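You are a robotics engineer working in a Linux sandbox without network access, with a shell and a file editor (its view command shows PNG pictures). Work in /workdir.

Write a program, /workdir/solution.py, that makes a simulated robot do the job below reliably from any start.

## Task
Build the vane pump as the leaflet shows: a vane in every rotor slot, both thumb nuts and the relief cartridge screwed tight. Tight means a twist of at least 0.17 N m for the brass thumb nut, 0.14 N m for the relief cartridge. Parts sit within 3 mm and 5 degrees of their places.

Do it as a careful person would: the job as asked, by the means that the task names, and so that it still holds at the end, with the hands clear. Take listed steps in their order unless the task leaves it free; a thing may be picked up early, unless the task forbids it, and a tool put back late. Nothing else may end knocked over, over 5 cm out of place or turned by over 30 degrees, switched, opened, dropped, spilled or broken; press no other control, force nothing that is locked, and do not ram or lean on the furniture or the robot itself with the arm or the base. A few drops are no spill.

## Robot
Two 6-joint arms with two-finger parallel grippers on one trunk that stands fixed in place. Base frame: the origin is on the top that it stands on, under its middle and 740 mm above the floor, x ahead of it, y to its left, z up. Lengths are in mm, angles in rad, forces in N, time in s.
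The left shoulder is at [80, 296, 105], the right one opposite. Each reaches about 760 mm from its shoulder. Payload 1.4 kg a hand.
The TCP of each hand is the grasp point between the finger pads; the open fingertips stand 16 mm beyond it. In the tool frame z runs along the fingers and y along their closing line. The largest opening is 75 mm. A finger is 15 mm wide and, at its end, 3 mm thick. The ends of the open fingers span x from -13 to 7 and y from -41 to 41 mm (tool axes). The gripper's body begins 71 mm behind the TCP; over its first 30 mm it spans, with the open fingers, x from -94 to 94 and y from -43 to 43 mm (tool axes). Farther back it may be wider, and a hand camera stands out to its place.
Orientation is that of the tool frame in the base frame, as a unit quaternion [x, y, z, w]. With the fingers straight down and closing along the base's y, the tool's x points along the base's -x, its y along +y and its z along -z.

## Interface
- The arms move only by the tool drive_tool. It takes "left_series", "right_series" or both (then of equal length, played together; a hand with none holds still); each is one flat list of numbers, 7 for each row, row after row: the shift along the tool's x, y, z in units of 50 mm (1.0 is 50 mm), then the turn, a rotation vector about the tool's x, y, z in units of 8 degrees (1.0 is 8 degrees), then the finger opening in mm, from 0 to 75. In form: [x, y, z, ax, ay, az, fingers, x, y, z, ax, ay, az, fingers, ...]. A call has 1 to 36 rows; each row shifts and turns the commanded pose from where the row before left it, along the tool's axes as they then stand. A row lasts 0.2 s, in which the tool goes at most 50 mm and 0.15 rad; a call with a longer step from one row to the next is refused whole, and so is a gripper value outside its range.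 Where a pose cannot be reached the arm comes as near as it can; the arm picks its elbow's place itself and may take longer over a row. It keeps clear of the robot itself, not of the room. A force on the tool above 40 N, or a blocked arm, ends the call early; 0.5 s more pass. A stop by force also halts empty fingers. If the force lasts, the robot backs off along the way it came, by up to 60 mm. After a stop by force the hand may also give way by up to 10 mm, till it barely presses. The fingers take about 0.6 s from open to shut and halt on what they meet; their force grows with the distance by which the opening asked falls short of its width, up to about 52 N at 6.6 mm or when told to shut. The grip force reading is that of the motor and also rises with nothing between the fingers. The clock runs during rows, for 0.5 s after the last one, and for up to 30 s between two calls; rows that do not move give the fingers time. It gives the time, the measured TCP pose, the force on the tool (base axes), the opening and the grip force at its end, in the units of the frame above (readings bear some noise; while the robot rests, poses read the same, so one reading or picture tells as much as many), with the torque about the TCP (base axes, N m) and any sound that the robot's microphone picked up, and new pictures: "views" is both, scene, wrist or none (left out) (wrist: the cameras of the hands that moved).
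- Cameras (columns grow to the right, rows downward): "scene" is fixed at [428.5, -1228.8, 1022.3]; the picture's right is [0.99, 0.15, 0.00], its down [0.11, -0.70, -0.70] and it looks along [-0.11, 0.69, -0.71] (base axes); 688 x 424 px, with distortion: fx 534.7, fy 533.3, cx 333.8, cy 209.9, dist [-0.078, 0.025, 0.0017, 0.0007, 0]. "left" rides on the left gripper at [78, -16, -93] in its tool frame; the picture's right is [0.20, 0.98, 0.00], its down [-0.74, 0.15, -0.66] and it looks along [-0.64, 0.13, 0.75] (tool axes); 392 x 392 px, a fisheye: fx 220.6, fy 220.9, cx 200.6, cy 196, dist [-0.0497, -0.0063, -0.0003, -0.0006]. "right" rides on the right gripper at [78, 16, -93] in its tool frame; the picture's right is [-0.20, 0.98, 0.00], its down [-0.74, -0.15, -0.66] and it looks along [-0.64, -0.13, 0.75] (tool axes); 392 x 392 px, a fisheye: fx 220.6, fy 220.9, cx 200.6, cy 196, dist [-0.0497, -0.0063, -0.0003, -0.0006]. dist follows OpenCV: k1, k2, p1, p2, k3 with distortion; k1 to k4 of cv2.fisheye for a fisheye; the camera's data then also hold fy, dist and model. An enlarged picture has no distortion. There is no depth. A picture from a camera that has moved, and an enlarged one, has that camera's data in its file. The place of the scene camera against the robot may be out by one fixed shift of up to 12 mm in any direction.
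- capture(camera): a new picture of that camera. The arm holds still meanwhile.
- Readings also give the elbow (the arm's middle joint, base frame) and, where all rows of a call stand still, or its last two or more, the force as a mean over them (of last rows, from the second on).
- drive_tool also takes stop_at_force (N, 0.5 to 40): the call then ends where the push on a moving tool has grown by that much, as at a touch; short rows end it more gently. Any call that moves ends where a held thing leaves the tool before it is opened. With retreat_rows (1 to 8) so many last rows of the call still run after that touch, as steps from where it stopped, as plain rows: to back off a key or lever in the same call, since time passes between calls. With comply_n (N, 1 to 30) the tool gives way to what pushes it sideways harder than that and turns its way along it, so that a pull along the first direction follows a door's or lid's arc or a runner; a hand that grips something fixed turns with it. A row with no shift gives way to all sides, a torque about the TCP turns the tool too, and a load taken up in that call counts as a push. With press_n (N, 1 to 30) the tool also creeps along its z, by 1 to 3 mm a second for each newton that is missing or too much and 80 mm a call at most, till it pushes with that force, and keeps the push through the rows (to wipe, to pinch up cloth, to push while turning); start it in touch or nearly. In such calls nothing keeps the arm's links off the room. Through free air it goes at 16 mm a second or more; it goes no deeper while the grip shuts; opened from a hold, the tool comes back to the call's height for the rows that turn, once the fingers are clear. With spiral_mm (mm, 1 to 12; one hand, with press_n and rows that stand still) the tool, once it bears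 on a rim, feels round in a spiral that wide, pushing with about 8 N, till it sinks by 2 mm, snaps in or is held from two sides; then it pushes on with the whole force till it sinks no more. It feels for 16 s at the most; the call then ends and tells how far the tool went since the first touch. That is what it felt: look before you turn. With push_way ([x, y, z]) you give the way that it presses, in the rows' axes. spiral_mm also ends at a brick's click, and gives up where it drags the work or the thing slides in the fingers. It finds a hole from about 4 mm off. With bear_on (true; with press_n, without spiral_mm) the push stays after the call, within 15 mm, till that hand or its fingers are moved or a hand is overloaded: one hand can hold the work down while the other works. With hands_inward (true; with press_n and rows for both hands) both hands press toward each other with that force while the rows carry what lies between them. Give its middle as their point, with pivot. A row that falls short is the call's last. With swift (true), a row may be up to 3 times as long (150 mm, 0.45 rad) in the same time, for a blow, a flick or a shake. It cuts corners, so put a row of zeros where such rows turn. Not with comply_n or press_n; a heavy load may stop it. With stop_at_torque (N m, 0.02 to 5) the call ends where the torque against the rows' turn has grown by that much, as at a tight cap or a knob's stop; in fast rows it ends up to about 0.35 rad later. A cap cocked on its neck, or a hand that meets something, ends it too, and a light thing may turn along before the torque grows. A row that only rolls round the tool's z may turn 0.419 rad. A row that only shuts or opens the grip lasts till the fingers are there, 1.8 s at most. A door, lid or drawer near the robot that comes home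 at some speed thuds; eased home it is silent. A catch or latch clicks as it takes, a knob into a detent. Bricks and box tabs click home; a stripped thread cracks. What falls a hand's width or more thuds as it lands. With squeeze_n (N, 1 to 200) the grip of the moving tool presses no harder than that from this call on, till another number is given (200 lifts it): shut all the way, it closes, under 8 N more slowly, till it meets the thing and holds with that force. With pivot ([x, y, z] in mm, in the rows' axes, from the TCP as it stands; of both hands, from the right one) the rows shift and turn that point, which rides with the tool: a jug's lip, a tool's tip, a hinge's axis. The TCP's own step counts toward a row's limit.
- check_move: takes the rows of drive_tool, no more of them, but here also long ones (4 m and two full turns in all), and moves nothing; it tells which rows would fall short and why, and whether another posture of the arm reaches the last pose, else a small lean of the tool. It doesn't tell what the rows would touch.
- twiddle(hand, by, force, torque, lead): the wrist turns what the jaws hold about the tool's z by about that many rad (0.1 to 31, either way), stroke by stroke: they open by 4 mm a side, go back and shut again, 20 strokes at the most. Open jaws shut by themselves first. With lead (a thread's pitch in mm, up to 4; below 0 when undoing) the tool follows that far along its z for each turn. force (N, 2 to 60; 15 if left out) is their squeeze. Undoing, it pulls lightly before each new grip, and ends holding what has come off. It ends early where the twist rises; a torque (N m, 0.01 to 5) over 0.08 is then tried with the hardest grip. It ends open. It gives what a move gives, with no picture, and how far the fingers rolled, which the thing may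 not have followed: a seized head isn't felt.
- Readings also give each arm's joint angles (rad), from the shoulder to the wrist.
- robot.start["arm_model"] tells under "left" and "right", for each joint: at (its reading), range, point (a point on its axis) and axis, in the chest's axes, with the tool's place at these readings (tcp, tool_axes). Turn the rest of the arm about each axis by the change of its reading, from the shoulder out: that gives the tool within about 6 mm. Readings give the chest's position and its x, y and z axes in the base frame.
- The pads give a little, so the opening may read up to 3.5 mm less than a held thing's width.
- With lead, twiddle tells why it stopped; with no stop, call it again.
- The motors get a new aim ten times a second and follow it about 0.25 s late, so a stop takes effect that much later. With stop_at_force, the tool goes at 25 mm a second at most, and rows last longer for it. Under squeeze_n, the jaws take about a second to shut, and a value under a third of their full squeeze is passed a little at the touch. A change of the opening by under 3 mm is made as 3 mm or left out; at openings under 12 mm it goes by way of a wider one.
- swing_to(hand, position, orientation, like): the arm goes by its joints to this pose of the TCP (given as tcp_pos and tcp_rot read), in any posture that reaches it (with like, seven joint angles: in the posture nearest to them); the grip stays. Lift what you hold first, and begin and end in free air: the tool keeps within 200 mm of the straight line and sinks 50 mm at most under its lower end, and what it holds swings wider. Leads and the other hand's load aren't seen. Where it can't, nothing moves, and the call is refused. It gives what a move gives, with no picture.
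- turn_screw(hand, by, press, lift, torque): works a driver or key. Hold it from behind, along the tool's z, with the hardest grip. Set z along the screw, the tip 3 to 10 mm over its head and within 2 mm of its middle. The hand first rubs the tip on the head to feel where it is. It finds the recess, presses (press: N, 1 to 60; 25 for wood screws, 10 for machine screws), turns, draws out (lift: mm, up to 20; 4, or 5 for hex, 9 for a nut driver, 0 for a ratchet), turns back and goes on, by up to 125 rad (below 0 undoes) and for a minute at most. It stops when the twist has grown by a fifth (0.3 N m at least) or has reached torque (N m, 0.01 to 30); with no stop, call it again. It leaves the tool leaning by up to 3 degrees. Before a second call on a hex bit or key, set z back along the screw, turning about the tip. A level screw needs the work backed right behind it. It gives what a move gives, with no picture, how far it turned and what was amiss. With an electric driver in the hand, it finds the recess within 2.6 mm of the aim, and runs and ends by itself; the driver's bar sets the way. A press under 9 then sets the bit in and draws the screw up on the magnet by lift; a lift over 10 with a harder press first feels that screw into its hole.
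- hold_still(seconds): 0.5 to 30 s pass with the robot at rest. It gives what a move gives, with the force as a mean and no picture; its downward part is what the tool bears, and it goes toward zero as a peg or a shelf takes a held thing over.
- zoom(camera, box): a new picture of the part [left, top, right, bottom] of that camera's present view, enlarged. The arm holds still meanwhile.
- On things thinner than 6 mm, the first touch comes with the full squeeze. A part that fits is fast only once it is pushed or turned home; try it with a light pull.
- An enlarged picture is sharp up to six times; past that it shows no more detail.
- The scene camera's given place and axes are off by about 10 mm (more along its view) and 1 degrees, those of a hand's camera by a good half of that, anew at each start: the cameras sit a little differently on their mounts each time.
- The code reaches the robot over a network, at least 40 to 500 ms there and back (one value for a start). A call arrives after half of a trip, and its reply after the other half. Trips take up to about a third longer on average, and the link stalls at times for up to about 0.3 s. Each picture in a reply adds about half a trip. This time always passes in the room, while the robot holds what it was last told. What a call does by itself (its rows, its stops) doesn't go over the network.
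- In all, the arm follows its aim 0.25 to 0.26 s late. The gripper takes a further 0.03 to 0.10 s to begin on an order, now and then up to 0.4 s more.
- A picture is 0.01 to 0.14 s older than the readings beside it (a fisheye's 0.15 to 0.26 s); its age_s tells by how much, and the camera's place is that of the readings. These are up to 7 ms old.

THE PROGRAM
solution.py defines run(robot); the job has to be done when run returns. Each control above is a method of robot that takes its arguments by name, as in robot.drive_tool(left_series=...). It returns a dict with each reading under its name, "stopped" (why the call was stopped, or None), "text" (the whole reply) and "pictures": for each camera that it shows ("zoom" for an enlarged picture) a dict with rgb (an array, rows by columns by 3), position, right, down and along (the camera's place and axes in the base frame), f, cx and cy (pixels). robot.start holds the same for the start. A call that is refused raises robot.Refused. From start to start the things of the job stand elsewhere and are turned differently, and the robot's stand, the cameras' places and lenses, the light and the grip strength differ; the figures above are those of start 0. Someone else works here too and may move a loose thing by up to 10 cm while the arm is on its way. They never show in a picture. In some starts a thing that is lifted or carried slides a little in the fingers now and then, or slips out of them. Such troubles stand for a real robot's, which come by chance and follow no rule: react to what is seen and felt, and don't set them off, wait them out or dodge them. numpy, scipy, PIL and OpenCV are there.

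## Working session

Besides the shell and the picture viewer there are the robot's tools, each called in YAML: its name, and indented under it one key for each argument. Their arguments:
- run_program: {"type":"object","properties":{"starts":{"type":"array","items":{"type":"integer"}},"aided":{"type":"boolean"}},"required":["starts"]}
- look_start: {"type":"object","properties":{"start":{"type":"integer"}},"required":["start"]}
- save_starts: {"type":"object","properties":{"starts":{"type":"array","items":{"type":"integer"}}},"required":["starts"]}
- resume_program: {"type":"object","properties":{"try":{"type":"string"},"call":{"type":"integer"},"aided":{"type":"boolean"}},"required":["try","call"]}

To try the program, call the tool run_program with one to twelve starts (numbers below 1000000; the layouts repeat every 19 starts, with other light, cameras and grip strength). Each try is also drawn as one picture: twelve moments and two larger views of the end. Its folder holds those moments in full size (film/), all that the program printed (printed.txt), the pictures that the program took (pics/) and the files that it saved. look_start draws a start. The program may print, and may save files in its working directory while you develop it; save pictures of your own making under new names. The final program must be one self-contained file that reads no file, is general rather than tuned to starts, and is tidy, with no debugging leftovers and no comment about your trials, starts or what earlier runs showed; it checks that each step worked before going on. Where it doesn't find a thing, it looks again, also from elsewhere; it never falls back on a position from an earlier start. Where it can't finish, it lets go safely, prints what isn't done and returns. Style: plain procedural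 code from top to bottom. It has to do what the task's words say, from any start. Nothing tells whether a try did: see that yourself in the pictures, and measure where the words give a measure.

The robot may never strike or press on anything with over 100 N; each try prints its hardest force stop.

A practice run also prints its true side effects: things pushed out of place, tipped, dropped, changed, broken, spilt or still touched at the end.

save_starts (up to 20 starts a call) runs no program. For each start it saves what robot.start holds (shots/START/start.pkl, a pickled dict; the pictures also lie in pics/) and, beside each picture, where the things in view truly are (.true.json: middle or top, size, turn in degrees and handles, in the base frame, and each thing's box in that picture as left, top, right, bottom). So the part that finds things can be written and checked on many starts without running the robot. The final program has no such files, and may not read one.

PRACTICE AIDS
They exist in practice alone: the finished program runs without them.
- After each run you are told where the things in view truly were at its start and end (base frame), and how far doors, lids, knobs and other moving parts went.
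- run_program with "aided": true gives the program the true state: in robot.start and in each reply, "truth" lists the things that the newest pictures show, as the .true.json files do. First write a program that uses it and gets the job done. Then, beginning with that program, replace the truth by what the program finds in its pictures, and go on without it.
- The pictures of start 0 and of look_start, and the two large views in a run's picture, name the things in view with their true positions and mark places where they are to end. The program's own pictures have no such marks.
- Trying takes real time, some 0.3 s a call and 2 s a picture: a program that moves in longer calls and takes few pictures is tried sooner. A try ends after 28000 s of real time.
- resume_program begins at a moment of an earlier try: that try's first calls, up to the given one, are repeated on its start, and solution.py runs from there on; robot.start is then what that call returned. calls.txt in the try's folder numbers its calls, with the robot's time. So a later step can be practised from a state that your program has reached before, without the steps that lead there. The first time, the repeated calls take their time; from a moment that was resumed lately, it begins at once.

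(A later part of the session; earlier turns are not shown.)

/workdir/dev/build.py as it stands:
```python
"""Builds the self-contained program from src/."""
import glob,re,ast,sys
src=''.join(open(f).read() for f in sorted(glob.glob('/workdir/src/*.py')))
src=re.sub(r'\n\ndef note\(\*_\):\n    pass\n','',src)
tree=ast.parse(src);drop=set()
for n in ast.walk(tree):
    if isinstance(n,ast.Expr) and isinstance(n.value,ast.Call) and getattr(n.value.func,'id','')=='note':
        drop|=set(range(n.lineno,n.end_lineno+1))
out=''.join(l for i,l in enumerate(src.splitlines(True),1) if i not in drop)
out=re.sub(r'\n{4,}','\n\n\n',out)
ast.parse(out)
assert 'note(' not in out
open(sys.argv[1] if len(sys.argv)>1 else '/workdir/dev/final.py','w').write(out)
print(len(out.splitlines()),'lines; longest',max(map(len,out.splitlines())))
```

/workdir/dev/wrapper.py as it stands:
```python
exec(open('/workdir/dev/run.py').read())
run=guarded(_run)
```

```bash
cd /workdir; cat src/h_hand.py src/i_job.py
```

```text
# ---------------------------------------------------------------- taking hold and letting go
# A grasp holds G, the tool's pose in the frame of the thing, the thing's width there, and a price.

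TILTS = np.array([0, 10, -10, 20, -20, 28, -28, 35, -35, 40, -40, 44, -44]) * DEG


def opening_for(width, spare):
    return min(75., max(13., width + 2 * spare))


def grasps_of(kind, tilts=TILTS, makeshift=False):
    """Grasps, each with a price for being tilted or off the thing's middle line."""
    grips = kind.makeshift if makeshift else [(0, turn, kind.width) for turn in kind.turns]
    return [Record(G=shift(x, 0, kind.tip + 5.7 * abs(sin(tilt))) @ rot_z(turn) @ DOWN @ rot_y(tilt) @ shift(0, 0, -16),
                   price=0.3 * (tilt != 0) + abs(x) / 20 + abs(wrap(turn, PI)) * (kind.turns is FLANKS),
                   width=width, seat=None)
            for (x, turn, width), tilt in product(grips, tilts)]


def strain(arm, poses, least):
    """A price for the postures that these tool poses call for; None if a joint has less than least to spare."""
    price = 0
    for T in poses:
        q = joints_for(arm, T) if T[2, 2] < -0.5 else [np.nan]
        spare = slack(arm, q)
        if spare < least:
            return None
        awkward = 0.1 * abs(q[5]) + 6 * max(0, 0.06 - spare) + max(0, 0.7 - q[2]) + 2 * (PI - tilt_of(T))
        price = max(price, awkward + failures_near(arm, q))
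    return price


def cheapest(arm, options, spare, but, least, hover=False):
    """Yields those options in which the arm clears the table, and all else by least, the cheapest first.

    The fingers are open by spare on each side. With least below zero, a joint may be at its stop.
    """
    priced = [(strain(arm, option.poses, 0.012 if least > 0 else -0.008), option) for option in options]
    rooms = {width: room_for(arm, opening_for(width, spare), but, 0) for width in {option.width for option in options}}
    for price, option in sorted(((p + option.price, option) for p, option in priced if p is not None), key=lambda o: o[0]):
        postures = [joints_for(arm, T) for T in option.poses] + [backed(arm, option.poses[0])] * hover
        free = np.min([gaps(arm, q, rooms[option.width]) for q in postures], axis=0)
        if free[0] < min(least, 0.3) or free[1:].min() < least:
            continue
        from_robot = gaps(arm, postures[0], rooms[option.width], 5)[[1, 2, 3, -1]].min()
        if from_robot > 55 or permitted(arm, option.poses[0], opening_for(option.width, spare)):
            yield Record(price=price, G=option.G, width=option.width, seat=option.seat)


def takes(arm, thing, T, grasps):
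    """Yields the grasps by which the arm can take the thing when it is at T."""
    T = T if thing.rest is None else levelled(T, thing.rest)
    options = [Record(**vars(g), poses=[T @ g.G, T @ g.G @ shift(0, 0, -22), shift(0, 0, 14) @ T @ g.G]) for g in grasps]
    return cheapest(arm, options, 7, [thing, thing.holder], 3, hover=True)


def puts(arm, thing, seats, rise, grasps, least=0.5):
    """Yields the grasps and seats for which the arm can lower the thing from rise onto the seat."""
    heights = [shift(0, 0, h) for h in np.linspace(thing.kind.drop, rise, 3)]
    options = [Record(G=g.G, price=g.price, width=g.width, seat=seat, poses=[H @ seat @ g.G for H in heights])
               for g, seat in product(grasps, seats)]
    return cheapest(arm, options, 4, [thing] + things_of(HOLDER) * (thing.kind is VANE), least)


def present_grasp(arm):
    return Record(G=inv(arm.held.in_hand), width=arm.held.gripped + 1, price=0)


def park(arm):
    """Draws the arm in and turns it away from the other."""
    for swing in (0.5, 0.9, 0.1, 1.3):
        q = tucked(arm.side * swing)
        if distance(q, true_joints(arm)) < 25:
            return
        if gaps(arm, q, room_for(arm)).min() > MARGIN and route(arm, q) is not None:
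            return travel(arm, q)


def pick(arm, thing, grasp):
    """Takes the thing by the grasp and lifts it."""
    name, G = thing.kind.name, grasp.G
    anchor(arm)
    arm.failures.append(joints_for(arm, thing.T @ G))
    travel(arm, backed(arm, thing.T @ G), opening_for(grasp.width, 7))
    before = thing.T
    if not sight_thing(arm, thing, 8 + thing.doubt):
        sight_or_lose(arm, thing, 35)
    if norm((thing.T - before)[:2, 3]) > 9 and not any(takes(arm, thing, thing.T, [grasp])):
        raise Trouble('the %s lies otherwise than it seemed' % name)
    T = thing.T @ G
    line(arm, T @ shift(0, 0, -22), 12)
    line(arm, shift(0, 0, 2) @ T, 7, start=T @ shift(0, 0, -22))
    sight_or_lose(arm, thing, 4, 0.04)
    T = thing.T @ G
    miss = settle(arm, joints_for(arm, T), (0, 0, 14), (1.3, 0.9, 0.025, 0.025))
    if miss > 3:
        raise Trouble('the fingers did not get round the ' + name)
    set_grip(arm, 0, squeeze_n=200)
    in_hand = inv(hand_pose(arm)) @ thing.T
    note('picked', name, 'miss %.1f' % miss, twist(in_hand @ G), 'width', arm.width, world.reply[arm.name + '_gripper_force'])
    if abs(arm.width - grasp.width + 1) > min(2 + grasp.width / 12, 0.5 * grasp.width):
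        thing.doubt = 15.
        raise Trouble('the fingers did not close on the ' + name)
    arm.held, thing.gripped, thing.in_hand, thing.holder = thing, arm.width, shift(0, -in_hand[1, 3]) @ in_hand, None
    if thing.rest is None:
        line(arm, shift(0, 0, thing.kind.entry + 10) @ T, 5)
    else:
        line(arm, shift(0, 0, 14) @ T, 5)
        line(arm, tool_pose(arm, backed(arm, T, 12)), 15)
    sight_held(arm, known=False, least=0.2)
    arm.failures.pop()


def release(arm):
    """Notes that the held thing is no longer in the hand, and returns it."""
    thing, arm.held = arm.held, None
    thing.T, thing.in_hand = hand_pose(arm) @ thing.in_hand, None
    return thing


def lift(arm, rise):
    line(arm, tool_pose(arm, raised(arm, true_joints(arm), rise)), 8)


def let_go(arm, rise):
    """Opens the fingers a little and draws them up and away."""
    width = release(arm).gripped + 1
    send(arm, [arm.read + arm.bias])
    set_grip(arm, opening_for(width, 4))
    lift(arm, rise)


def height_over(arm, seat):
    return (hand_pose(arm) @ arm.held.in_hand)[2, 3] - seat[2, 3]


def dip_step(arm, q, depth):
    """The step from the joint angles q that lowers the held thing by depth.

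    The shoulder does it alone, which leaves the thing in line; close to the base the wrist has to help.
    """
    frames = link_poses(arm, q)
    point = (frames[6] @ arm.held.in_hand @ arm.held.kind.turned)[:3, 3]
    J = np.array([np.cross(F[:3, 1], point - F[:3, 3]) for F in (frames[1], frames[3])]).T
    steep = norm(J[:2, 0]) < -0.36 * J[2, 0]
    shoulder, wrist = (-depth / J[2, 0], 0) if steep else np.linalg.lstsq(J, -depth * UP, rcond=None)[0]
    return np.array([0, shoulder, 0, wrist, 0, 0])


def dip(arm, depth):
    return nudge(arm, dip_step(arm, true_joints(arm), depth), rows=4)


def dip_till_borne(arm, seat):
    stalls = 0
    while stalls < 2 and (before := height_over(arm, seat)) > -7:
        dip(arm, 6 + 3 * stalls)
        stalls = stalls + 1 if before - height_over(arm, seat) < 2.5 else 0
        note('dip', before, height_over(arm, seat), world.reply[arm.name + '_contact_force'])


def lower_to(arm, seat, height, step=5.):
    """Moves the held thing straight up or down to that height over its seat."""
    tool = seat @ inv(arm.held.in_hand)
    line(arm, shift(0, 0, height) @ tool, step, start=shift(0, 0, height_over(arm, seat)) @ tool)


def carry_over(arm, seat, height):
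    arm.held.holder = None
    travel(arm, joints_for(arm, shift(0, 0, height) @ seat @ inv(arm.held.in_hand)))


def line_up(arm, seat, height, gap):
    """Brings the held thing to where a dip by gap leaves it so high over its seat."""
    T = shift(0, 0, height) @ seat @ inv(arm.held.in_hand)
    q = joints_for(arm, T)
    if slack(arm, q) < -0.015:
        raise Trouble('the seat of the %s is out of reach' % arm.held.kind.name)
    q -= dip_step(arm, q, gap)
    if distance(q, true_joints(arm)) > 9:
        line(arm, tool_pose(arm, q), 5)
    return settle(arm, q, (arm.held.in_hand @ arm.held.kind.turned)[:3, 3], arm.held.kind.tolerance)


def sight_seat(arm, holder, S):
    """Measures anew where the place S of the holder's frame is, from higher up if need be."""
    for _ in range(3):
        if sight_pump(arm) if holder is world.pump else sight_thing(arm, holder, 5):
            return holder.T @ S
        lift(arm, 20)
    raise Trouble('the %s does not show' % holder.kind.name)


def offer(arm, holder, S, entry):
    """Lines the held thing up over the holder's seat S and dips it past the height entry. Returns the seat."""
    arm.held.holder, arm.held.seat = holder, S
    for _ in range(4):
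        sight_held(arm)
        seat, before = sight_seat(arm, holder, S), arm.read
        miss = line_up(arm, seat, entry, 3.5)
        note('lined', 'miss %.1f' % miss, twist(inv(seat) @ hand_pose(arm) @ arm.held.in_hand), 'moved %.1f' % distance(before, arm.read))
        if distance(before, arm.read) < 1.5:
            break
    if miss > 4:
        raise Trouble('the %s does not come in line with its seat' % arm.held.kind.name)
    dip(arm, height_over(arm, seat) - entry + 6)
    note('dipped', twist(inv(seat) @ hand_pose(arm) @ arm.held.in_hand), 'entry', entry, world.reply[arm.name + '_contact_force'])
    return seat


def insert(arm, holder, S, entry, depth):
    """Brings the held thing into its seat, from the height entry down to depth.

    Tells whether it has gone in. If not, it is lifted again.
    """
    seat, last = offer(arm, holder, S, entry), entry - 0.5
    while depth + 2.3 < (height := height_over(arm, seat)) < last - 1:
        if entry - depth < 11:
            dip(arm, height - depth + 1.5)
        else:
            lower_to(arm, seat, max(height - 15, depth - 1.5))
        note('lowered', twist(inv(seat) @ hand_pose(arm) @ arm.held.in_hand), world.reply[arm.name + '_contact_force'])
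        last = height
    if height > depth + 2.3:
        lower_to(arm, seat, entry + 9)
    return height <= depth + 2.3


def set_down(arm, seat):
    """Puts the held thing on the table, or a vane into a pocket of the holder."""
    thing = arm.held
    carry_over(arm, seat, 30)
    if thing.kind is VANE:
        holder = things_of(HOLDER)[0]
        S = inv(holder.T) @ seat
        if not any(insert(arm, holder, S, 8, 0) for _ in range(3)):
            raise Trouble('the vane does not go into a pocket')
    else:
        sight_held(arm, least=0)
        lower_to(arm, seat, 8, 8)
        dip_till_borne(arm, seat)
    note('set down', twist(inv(seat) @ hand_pose(arm) @ thing.in_hand))
    let_go(arm, 30)
    thing.rest, thing.doubt, thing.seen_by = seat[2, 3], 3., arm


def free_seats(arm, thing):
    """Yields, for each free place that is well within this arm's reach, the ways the thing may stand there."""
    if thing.kind is VANE:
        for holder, S in product(things_of(HOLDER), IN_POCKET):
            if all(norm((holder.T @ S - vane.T)[:3, 3]) > 15 or vane is arm.held for vane in things_of(VANE)):
                yield [holder.T @ S, holder.T @ S @ rot_z(PI)]
        return
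    planes = room_for(arm, but=[thing]).planes
    for r, a in product((300, 260, 340, 220, 380, 420), np.arange(80, -50, -10) * DEG):
        spot = np.r_[arm.base[:2] + r * np.array([cos(a), -arm.side * sin(a)]), thing.kind.rest]
        if (spot @ planes[:3] + planes[3]).reshape(-1, len(BEARINGS)).max(1)[1:].min() > thing.kind.radius + 25:
            yield [shift(*spot) @ rot_z(yaw) for yaw in np.arange(0, 2 * PI, PI / 4 if thing.kind.period < PI else PI / 8)]


def put_back(arm):
    """Sets the held thing down at a free place nearby."""
    thing, here = arm.held, hand_pose(arm)[:2, 3]
    for seats in sorted(free_seats(arm, thing), key=lambda seats: norm(seats[0][:2, 3] - here)):
        for put in puts(arm, thing, seats, 30, [present_grasp(arm)], -1):
            if route(arm, joints_for(arm, shift(0, 0, 30) @ put.seat @ put.G)) is not None:
                return set_down(arm, put.seat)
    raise Trouble('there is no place to put the %s down' % thing.kind.name)


# ---------------------------------------------------------------- fetching parts

PRESS = 40.  # the soft arm presses with a few newtons when it is sent so far below what it touches


def loose(kind):
    return [thing for thing in things_of(kind) if not thing.fitted]


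def make_way(arm):
    """Parks the other arm, and lets this one learn its errors if it hasn't yet."""
    park(other_arm(arm))
    if arm.doubt > 10:
        calibrate_arm(arm)


def look_for(kind):
    """The loose things of this kind. If none is known, it looks where a thing was last lost, and then all round."""
    for arm, all_round in product((world.main, world.helper), (False, True)):
        if not loose(kind):
            make_way(arm)
            if all_round:
                survey(arm, [kind])
            elif world.last_seen is not None and go_to_view(arm, world.last_seen, 330):
                spot_things(arm)
    if not loose(kind):
        raise Trouble('the %s is nowhere to be seen' % kind.name)
    return loose(kind)


def approach(arm, thing):
    """Makes sure where the thing and its neighbours are before the hand comes near. Tells whether it could."""
    if thing.seen_by is arm and thing.doubt < 4:
        return True
    make_way(arm)
    if not go_to_view(arm, thing.T[:3, 3], 230):
        return False
    if not sight_thing(arm, thing, 25 + thing.doubt, 0.2):
        if norm((hand_pose(arm) @ arm.mount - thing.T)[:3, 3]) > 370:
            return False
        lose(thing)
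        raise Trouble('the %s is not where it was' % thing.kind.name)
    for other in world.things[2:]:
        if other.doubt > 4 and other.holder is None and norm((other.T - thing.T)[:2, 3]) < 90 + other.kind.radius:
            sight_thing(arm, other, 15 + other.doubt, 0.2)
    return True


def onward_grasps(thing, holder, seats):
    """The grasps by which the main arm can bring the thing onto one of the holder's seats."""
    seats, grasps = [holder.T @ S for S in seats], grasps_of(thing.kind, (0,) if thing.kind is NUT else TILTS)
    return [put for grasp in grasps for put in islice(puts(world.main, thing, seats, thing.kind.entry + 12, [grasp]), 1)]


def plan_relay(mover, thing, onward, makeshift):
    """How the mover is to take the thing and set it down, so that the main arm can use one of the grasps onward."""
    grasps = list(islice(takes(mover, thing, thing.T, grasps_of(thing.kind, TILTS, makeshift)), 8))
    plans = []
    for seats in free_seats(world.main, thing) if grasps else ():
        for put in islice(puts(mover, thing, seats, 30, grasps, 8), 24):
            for take in islice(takes(world.main, thing, put.seat, onward), 1):
                plans.append(Record(price=put.price + take.price + 0.6 * (mover is world.helper), mover=mover, put=put))
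        if len(plans) > 20:
            break
    return min(plans, key=lambda plan: plan.price, default=None)


def fingertips_on(arm, thing, lean, roll):
    """The tool's pose for the shut fingertips to touch the middle of the thing's top."""
    top = thing.T[:3, 3] + corners_of(thing.kind.shape)[:, 2].max() * UP
    return shift(*top) @ rot_z(bearing_of(arm, top)) @ rot_y(-lean) @ rot_z(roll) @ DOWN @ shift(0, 0, -16)


def drag(arm, thing):
    """Draws a thing that is too far to grip toward the arm, by pressing on its top. Tells whether it could try."""
    room = room_for(arm, 0, [thing], 0)
    pull = shift(*(-90 * unit((thing.T[:3, 3] - arm.base) * [1, 1, 0])))
    for lean, roll in product(np.arange(0.5, 1.25, 0.05), (0, 1.2, -1.2, 1.57, -1.57)):
        T = fingertips_on(arm, thing, lean, roll)
        postures = [joints_for(arm, U @ T) for U in (shift(0, 0, 45), np.eye(4), pull)]
        if all(slack(arm, q) > 0.15 and gaps(arm, q, room).min() > 4 for q in postures):
            break
    else:
        return False
    note('drag', lean, roll, postures[1])
    make_way(arm)
    anchor(arm)
    travel(arm, postures[0], 0)
    sight_or_lose(arm, thing, 8 + thing.doubt)
    T = fingertips_on(arm, thing, lean, roll)
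    line(arm, shift(0, 0, 8) @ T, 8)
    line(arm, shift(0, 0, -PRESS) @ T, 4, start=shift(0, 0, 8) @ T)
    note('pressed', twist(inv(T) @ hand_pose(arm)), world.reply[arm.name + '_contact_force'])
    line(arm, pull @ shift(0, 0, -PRESS) @ T, 5, start=shift(0, 0, -PRESS) @ T)
    note('dragged', twist(inv(pull @ T) @ hand_pose(arm)), world.reply[arm.name + '_contact_force'])
    line(arm, pull @ shift(0, 0, 45) @ T, 8, start=pull @ shift(0, 0, -PRESS) @ T)
    thing.T, thing.doubt = blend(thing.T, pull @ thing.T, 0.6), 25.
    return True


def relay(thing, onward):
    """Has one of the arms move the thing to where the main arm can take it by one of the grasps onward."""
    for makeshift in (False, True):
        for arm in world.arms:
            park(arm)
        plans = [plan_relay(mover, thing, onward, makeshift) for mover in world.arms]
        for mover in [plan.mover for plan in sorted(filter(None, plans), key=lambda plan: plan.price)]:
            approach(mover, thing.holder or thing)
            plan = plan_relay(mover, thing, onward, makeshift)
            if plan:
                note('relay', thing.kind.name, mover.name, 'tilt', 180 - tilt_of(plan.put.G) / DEG, plan.put.width, joints_for(mover, thing.T @ plan.put.G), plan.put.seat[:3, 3])
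                pick(mover, thing, plan.put)
                set_down(mover, plan.put.seat)
                return make_way(world.main)
    nearest = min(world.arms, key=lambda arm: norm(thing.T[:3, 3] - arm.base))
    if norm(thing.T[:3, 3] - nearest.base) > 560 and thing.holder is None and drag(nearest, thing):
        return
    if thing.seen_by is world.helper or not approach(world.helper, thing.holder or thing):
        raise Trouble('no arm can fetch the ' + thing.kind.name)


def fetch(thing, holder, seats):
    """Gets the thing into the main hand, by a grasp that serves for one of the holder's seats."""
    arm = world.main
    make_way(arm)
    onward = onward_grasps(thing, holder, seats)
    for _ in range(4):
        if thing.seen_by is not world.helper or any(takes(arm, thing, thing.T, onward)):
            approach(arm, thing.holder or thing)
        for take in takes(arm, thing, thing.T, onward):
            note('plan', thing.kind.name, 'tilt', 180 - tilt_of(take.G) / DEG, joints_for(arm, thing.T @ take.G), joints_for(arm, take.seat @ take.G))
            make_way(arm)
            return pick(arm, thing, take)
        relay(thing, onward)
    raise Trouble('the %s does not come within reach' % thing.kind.name)


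# ---------------------------------------------------------------- fitting parts

def fitted(kind):
    return [thing for thing in things_of(kind) if thing.fitted]


def fitted_at(kind, S):
    return next((thing for thing in fitted(kind) if norm((thing.seat - S)[:2, 3]) < 5), None)


def vane_height(view, seat):
    """How far a vane stands out of its slot, judged by how long it looks."""
    x, _, z = moved(inv(seat), view.T[:3, 3]) - 24 * UP
    along = np.arange(-18, 18, 0.25)
    red = colours_at(view, seat, [(a, 0, 23.7) for a in along]) @ [1, -2, 1]
    beyond = along[red < 0.6 * np.median(red[abs(along) < 3])]
    return (beyond[beyond > 0].min(initial=18) - beyond[beyond < 0].max(initial=-18) - 11) * z / max(abs(x), 0.3 * z)


def height_on_seat(thing):
    """Measures how high over its seat the thing sits. It is lost if it isn't there."""
    arm, kind = world.main, thing.kind
    seat = sight_seat(arm, thing.holder, thing.seat)
    view = look(arm, np.r_[points_of(thing, 4), points_of(thing, 4) + kind.entry * UP])
    if kind is VANE:
        found = Record(T=shift(0, 0, max(vane_height(view, seat), 0)) @ seat, score=vane_shows(view, seat, False), length=0)
    else:
        starts = [shift(0, 0, h) @ seat @ spin for h in np.arange(0, kind.entry + 2, 2.5) for spin in kind.spins]
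        found = best_fit([(view, kind.shape, screens_for(arm, thing))], starts, (1.5, 0.7, 2, 0.02, 0.02, 0.03))
    note('seated ' + kind.name, arm, view, found, seat)
    if found.score < 0.28:
        lose(thing)
        raise Trouble('the %s is not on its seat' % kind.name)
    thing.T, thing.rest = found.T, None
    return (inv(seat) @ found.T)[2, 3]


def leave_on_seat():
    """Lets the held thing go and checks that it sits on its seat. If it sits too high, it counts as loose."""
    thing = world.main.held
    let_go(world.main, 22 + thing.kind.entry / 2)
    thing.kind, thing.seat = thing.kind.upright or thing.kind, thing.seat @ thing.kind.turned
    height = height_on_seat(thing)
    if height > thing.kind.proud:
        thing.holder = None
        raise Trouble('the %s has stuck %.0f mm over its seat' % (thing.kind.name, height))
    thing.fitted = True


def fit_part(thing, holder, seats):
    """Fetches the thing and puts it on one of the holder's seats."""
    arm, kind = world.main, thing.kind
    seats = [S @ inv(kind.turned) for S in seats]
    fetch(thing, holder, seats)
    for _ in range(6):
        put = next(puts(arm, thing, [holder.T @ S for S in seats], kind.entry + 12, [present_grasp(arm)], -1), None)
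        if put is None:
            raise Trouble('the %s cannot be fitted as it sits in the fingers' % kind.name)
        S = min(seats, key=lambda S: norm(holder.T @ S - put.seat))
        carry_over(arm, put.seat, kind.entry + 12)
        if insert(arm, holder, S, kind.entry, kind.drop):
            return leave_on_seat()
        if kind is ROTOR:  # its square bore fits the shaft only at every second slot
            seats = [S @ rot_z(a) for a in (-PI / 4, PI / 4)]
    raise Trouble('the %s does not go into its place' % kind.name)


def stack(kind, height):
    """Puts a part on the pump at that height, over the studs or the shaft."""
    if not fitted(kind):
        fit_part(look_for(kind)[0], world.pump, [shift(0, 0, height) @ rot_z(a) for a in np.arange(0, 6, kind.period)])


def loose_vanes():
    """The vanes that are still to be fitted."""
    if not loose(VANE):
        holder = look_for(HOLDER)[0]
        holder.doubt = max(holder.doubt, 5)
        for arm in (world.main, world.helper):
            if not loose(VANE) and approach(arm, holder):
                count_vanes(arm, holder)
    if not loose(VANE):
        raise Trouble('no more vanes are to be seen')
    return loose(VANE)


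def fit_vane(number):
    """Puts a vane into one of the rotor's empty slots, so that the others stay easy to fill."""
    if len(fitted(VANE)) >= number:
        return
    rotor, vanes = fitted(ROTOR)[0], loose_vanes()
    vanes = [vane for vane in vanes if vane.rest is None] or vanes
    slots = [[S, S @ rot_z(PI)] for S in IN_SLOT if not fitted_at(VANE, S)]
    slots = [seats for seats in slots if vanes[0].rest is not None or norm((seats[0] - vanes[0].seat)[:2, 3]) < 5]
    make_way(world.main)
    onward = [onward_grasps(vanes[0], rotor, seats) for seats in slots]
    best = [[next(takes(world.main, vane, vane.T, grasps), None) for grasps in onward] for vane in vanes]
    prices = np.array([[take.price if take else 99 for take in row] for row in best])
    i, j = min(zip(*linear_sum_assignment(prices)), key=lambda pair: prices[pair])
    fit_part(vanes[i], rotor, slots[j])
```

```bash
cd /workdir; cat src/j_screw.py src/k_run.py
```

```text
# ---------------------------------------------------------------- screwing
# The hand stands upright over the thing and turns it in strokes; its yaw falls as it tightens.

def hand_at(thing, yaw, sink=0.):
    G = grasps_of(thing.kind, (0,))[0].G if thing.in_hand is None else inv(thing.in_hand)
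    return shift(*thing.T[:3, 3] - sink * UP) @ rot_z(yaw) @ G


def joints_at(arm, thing, yaw, sink=0.):
    """The joint angles for hand_at. The hand leans a little where the wrist would meet its stop."""
    T = hand_at(thing, yaw, sink)
    spare = slack(arm, joints_for(arm, T) * [1, 1, 1, 1, 1, 0])
    return joints_for(arm, leant(arm, T, np.clip(0.03 - 0.7 * spare, 0, 0.08)))


def stroke_yaws(arm, thing):
    """The yaws of the longest stroke for which the open hand has room."""
    room = room_for(arm, opening_for(thing.kind.width, 7), [thing], 0)
    best, run = [], []
    for yaw in np.arange(4 * PI, 0, -0.12):
        q = joints_at(arm, thing, yaw)
        run = run + [yaw] if slack(arm, q) > 0.03 and gaps(arm, q, room).min() > 2 else []
        best = max(best, run, key=len)
    if len(best) < 10:
        raise Trouble('the hand has no room to turn the ' + thing.kind.name)
    return np.array(best)


def turn_through(arm, thing, yaws, sink=0., **options):
    return follow(arm, [joints_at(arm, thing, yaw, sink) for yaw in yaws], **options)


def yaws_passed(arm, thing, yaws):
    now = yaw_of(hand_pose(arm) @ inv(hand_at(thing, 0)))
    return int(abs(wrap(yaws - now)).argmin())


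def run_down(arm, thing, yaws):
    """Makes a stroke. Tells whether the thing came to bear."""
    near = (inv(thing.holder.T @ thing.seat) @ thing.T)[2, 3] < 2.8
    try:
        turn_through(arm, thing, yaws, 1.5, **{'stop_at_torque': 0.1} if near else {})
    except Trouble as trouble:
        note('stroke stopped', trouble, world.reply[arm.name + '_ft_torque'])
        return True
    note('stroke', near, (inv(thing.holder.T @ thing.seat) @ thing.T)[2, 3], world.reply[arm.name + '_ft_torque'], world.reply[arm.name + '_contact_force'])
    return world.reply[arm.name + '_ft_torque'][2] > 0.2


def open_round(arm, thing):
    send(arm, [arm.read + arm.bias])
    set_grip(arm, opening_for(thing.kind.width, 7))
    anchor(arm)


def turn_back(arm, thing, yaws, first):
    """Turns the open hand to the yaw number first, and centres it on the thing."""
    now = yaws_passed(arm, thing, yaws)
    turn_through(arm, thing, [*yaws[first:now][::-1], *yaws[now:first], yaws[first], yaws[first]])
    sight_or_lose(arm, thing, 4)
    settle(arm, joints_at(arm, thing, yaws[first]), (0, 0, 14), (1.5, 1.3, 0.035, 0.2), 4)


def close_on(arm, thing, squeeze):
    send(arm, [arm.aim], 0, squeeze_n=squeeze)
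    if abs(arm.width - thing.kind.width + 1) > 3:
        raise Trouble('the fingers did not close on the ' + thing.kind.name)


def twist_felt(arm, thing, yaw):
    return turn_through(arm, thing, [yaw] * 2)[arm.name + '_ft_torque'][2]


def tighten(arm, thing, yaw):
    """Turns on by small steps with the hardest grip. Returns the twist that was reached, less the joint's friction."""
    friction = min(np.mean([twist_felt(arm, thing, yaw - step) for step in (0.04, 0.07, 0.1)]), 0.1)
    close_on(arm, thing, 200)
    felt, most = [], 0
    for step in np.arange(0.13, 0.9, 0.035):
        felt.append(twist_felt(arm, thing, yaw - step) - friction)
        most = max(most, sum(felt[-3:]) / 3)
        if most > 2 * thing.kind.tight:
            break
    note('tighten', friction, np.array(felt))
    return most


def screw_home(arm, thing, yaws):
    """With the open hand round the thing, runs it down and tightens it."""
    rolls = [abs(joints_at(arm, thing, yaw)[5] - 0.4) for yaw in yaws[:-8]]
    easy, bears = int(np.argmin(rolls)), False
    for _ in range(int(60 / np.ptp(yaws)) + 4):
        turn_back(arm, thing, yaws, easy if bears else 0)
        if bears:
            tight, bears = tighten(arm, thing, yaws[easy]) > 1.4 * thing.kind.tight, False
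        else:
            close_on(arm, thing, 30)
            tight, bears = False, run_down(arm, thing, yaws[1:])
        open_round(arm, thing)
        if tight:
            return
    raise Trouble('the %s does not get tight' % thing.kind.name)


def screw_tight(thing):
    """Screws a thing that stands on its thread down to its seat."""
    arm = world.main
    make_way(arm)
    thing.T = thing.holder.T @ thing.seat
    yaws = stroke_yaws(arm, thing)
    travel(arm, raised(arm, joints_at(arm, thing, yaws[0]), 35), opening_for(thing.kind.width, 7))
    height_on_seat(thing)
    line(arm, tool_pose(arm, joints_at(arm, thing, yaws[0])), 6)
    screw_home(arm, thing, yaws)
    lift(arm, 30)
    if height_on_seat(thing) > 2.5:
        raise Trouble('the %s has not gone all the way down' % thing.kind.name)


def start_nut(S):
    """Sets a nut on its stud and turns it till a pull shows that the thread has caught."""
    arm, pump = world.main, world.pump
    nut = min(look_for(NUT), key=lambda nut: norm(nut.T[:3, 3] - arm.base))
    fetch(nut, pump, [S @ rot_z(a) for a in NUT.turns])
    for _ in range(4):
        nut.T = pump.T @ shift(0, 0, NUT.drop) @ S
        yaws = stroke_yaws(arm, nut)
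        start = S @ rot_z(yaws[0] - yaw_of(pump.T))
        carry_over(arm, pump.T @ start, NUT.entry + 12)
        seat = offer(arm, pump, start, NUT.entry)
        nut.T = shift(0, 0, height_over(arm, seat)) @ seat
        turn_through(arm, nut, yaws[1:], 1.5)
        before = height_over(arm, seat)
        dip(arm, -7)
        note('pulled', before, height_over(arm, seat))
        if height_over(arm, seat) < before + 2.5 and holds(arm):
            return leave_on_seat()
        lift(arm, 10)
    raise Trouble('the thread of the thumb nut does not catch')


def fit_nut(x):
    S = shift(x, 0, COVER_TOP)
    if not fitted_at(NUT, S):
        start_nut(S)
    screw_tight(fitted_at(NUT, S))


def fit_cartridge():
    if not fitted(CARTRIDGE):
        seats = [shift(PORT_X, 0, PORT_FOOT) @ rot_z(k * PI / 8) for k in range(16)]
        fit_part(look_for(CARTRIDGE)[0], world.pump, seats)
    screw_tight(fitted(CARTRIDGE)[0])


# ---------------------------------------------------------------- the job

def look_round():
    """Finds the pump, chooses the arm that builds it, and finds the parts."""
    if not world.things:
        find_pump_and_leaflet()
    world.main, world.helper = sorted(world.arms, key=lambda arm: norm(arm.base - world.pump.T[:3, 3]))
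    make_way(world.main)
    sight_leaflet(world.main)
    kinds = [kind for kind, *_ in SOUGHT]
    for arm in (world.main, world.helper):
        if any(map(missing, kinds)):
            make_way(arm)
            survey(arm, kinds)


def free_hand(arm):
    """After trouble: empties the hand without dropping anything, and draws it clear."""
    anchor(arm)
    thing = arm.held
    if thing is None:
        if arm.grip == 0:
            set_grip(arm, arm.width + 14)
        if hand_pose(arm)[2, 3] < 140:
            lift(arm, 35)
        return
    if thing.holder is not None and holds(arm):
        seat = thing.holder.T @ thing.seat
        lower_to(arm, seat, thing.kind.entry + 12)
        if height_over(arm, seat) > thing.kind.entry + 4:
            thing.holder = None
    if thing.holder is not None and thing.holder.kind is not HOLDER:
        leave_on_seat()
    elif holds(arm):
        put_back(arm)
    else:
        lose(release(arm))
        lift(arm, 35)


def attempt(step, *arguments):
    """Does a step, and does it again after trouble. Tells whether it worked."""
    for again in range(7):
        try:
            for arm in world.arms if again else ():
                free_hand(arm)
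            step(*arguments)
            return True
        except (Trouble, world.robot.Refused, ValueError) as trouble:
            note('TROUBLE', trouble)
            print('Trouble: %s.' % trouble)
    return False


def withdraw():
    for arm in world.arms:
        free_hand(arm)
    for arm in world.arms:
        park(arm)


def lay_down():
    """The last resort: lowers what a hand still holds till it is borne, and lets it go there."""
    for arm in world.arms:
        if arm.held is not None:
            anchor(arm)
            dip_till_borne(arm, shift(0, 0, arm.held.kind.rest))
            let_go(arm, 35)


STEPS = [('getting the arms ready', ready_arms), ('finding the parts', look_round),
         ('port plate', stack, PLATE, BODY_TOP), ('rotor', stack, ROTOR, PLATE_TOP), ('cam ring', stack, RING, PLATE_TOP),
         *[('vane %d' % number, fit_vane, number) for number in range(1, 9)], ('cover', stack, COVER, RING_TOP),
         ('first thumb nut', fit_nut, -STUD_X), ('second thumb nut', fit_nut, STUD_X), ('relief cartridge', fit_cartridge)]


def run(robot):
    prepare(robot)
    to_do = list(STEPS)
    while to_do and attempt(*to_do[0][1:]):
        to_do.pop(0)
    if not attempt(withdraw):
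        attempt(lay_down)
    print('Not done: %s.' % ', '.join(name for name, *_ in to_do) if to_do else 'The pump is built.')
```

```bash
cd /workdir; cp dev/wrapper.py solution.py; python dev/build.py; python -m pyflakes dev/final.py 2>&1 | head; cat dev/tr.sh; cat dev/multi.sh
```

```text
2274 lines; longest 128
python3.13: No module named pyflakes
#!/bin/bash
# tr.sh run [before] [max] : log lines before the troubles
grep -v "? \|wide\|CHECKP" runs/$1/log.txt | grep -B${2:-8} -A1 -m${3:-2} TROUBLE | cut -c1-175
#!/bin/bash
# multi.sh "run a b c d" "run a b c d" ... : one row for each
i=0; for a in "$@"; do python dev/show.py $a; cp v/show.png v/row$i.png; i=$((i+1)); done
python - $i <<'P'
import sys;from PIL import Image;import numpy as np
R=[np.array(Image.open(f'/workdir/v/row{i}.png')) for i in range(int(sys.argv[1]))];W=max(r.shape[1] for r in R)
Image.fromarray(np.vstack([np.pad(r,((0,0),(0,W-r.shape[1]),(0,0))) for r in R])).save('/workdir/v/a.png')
P
```

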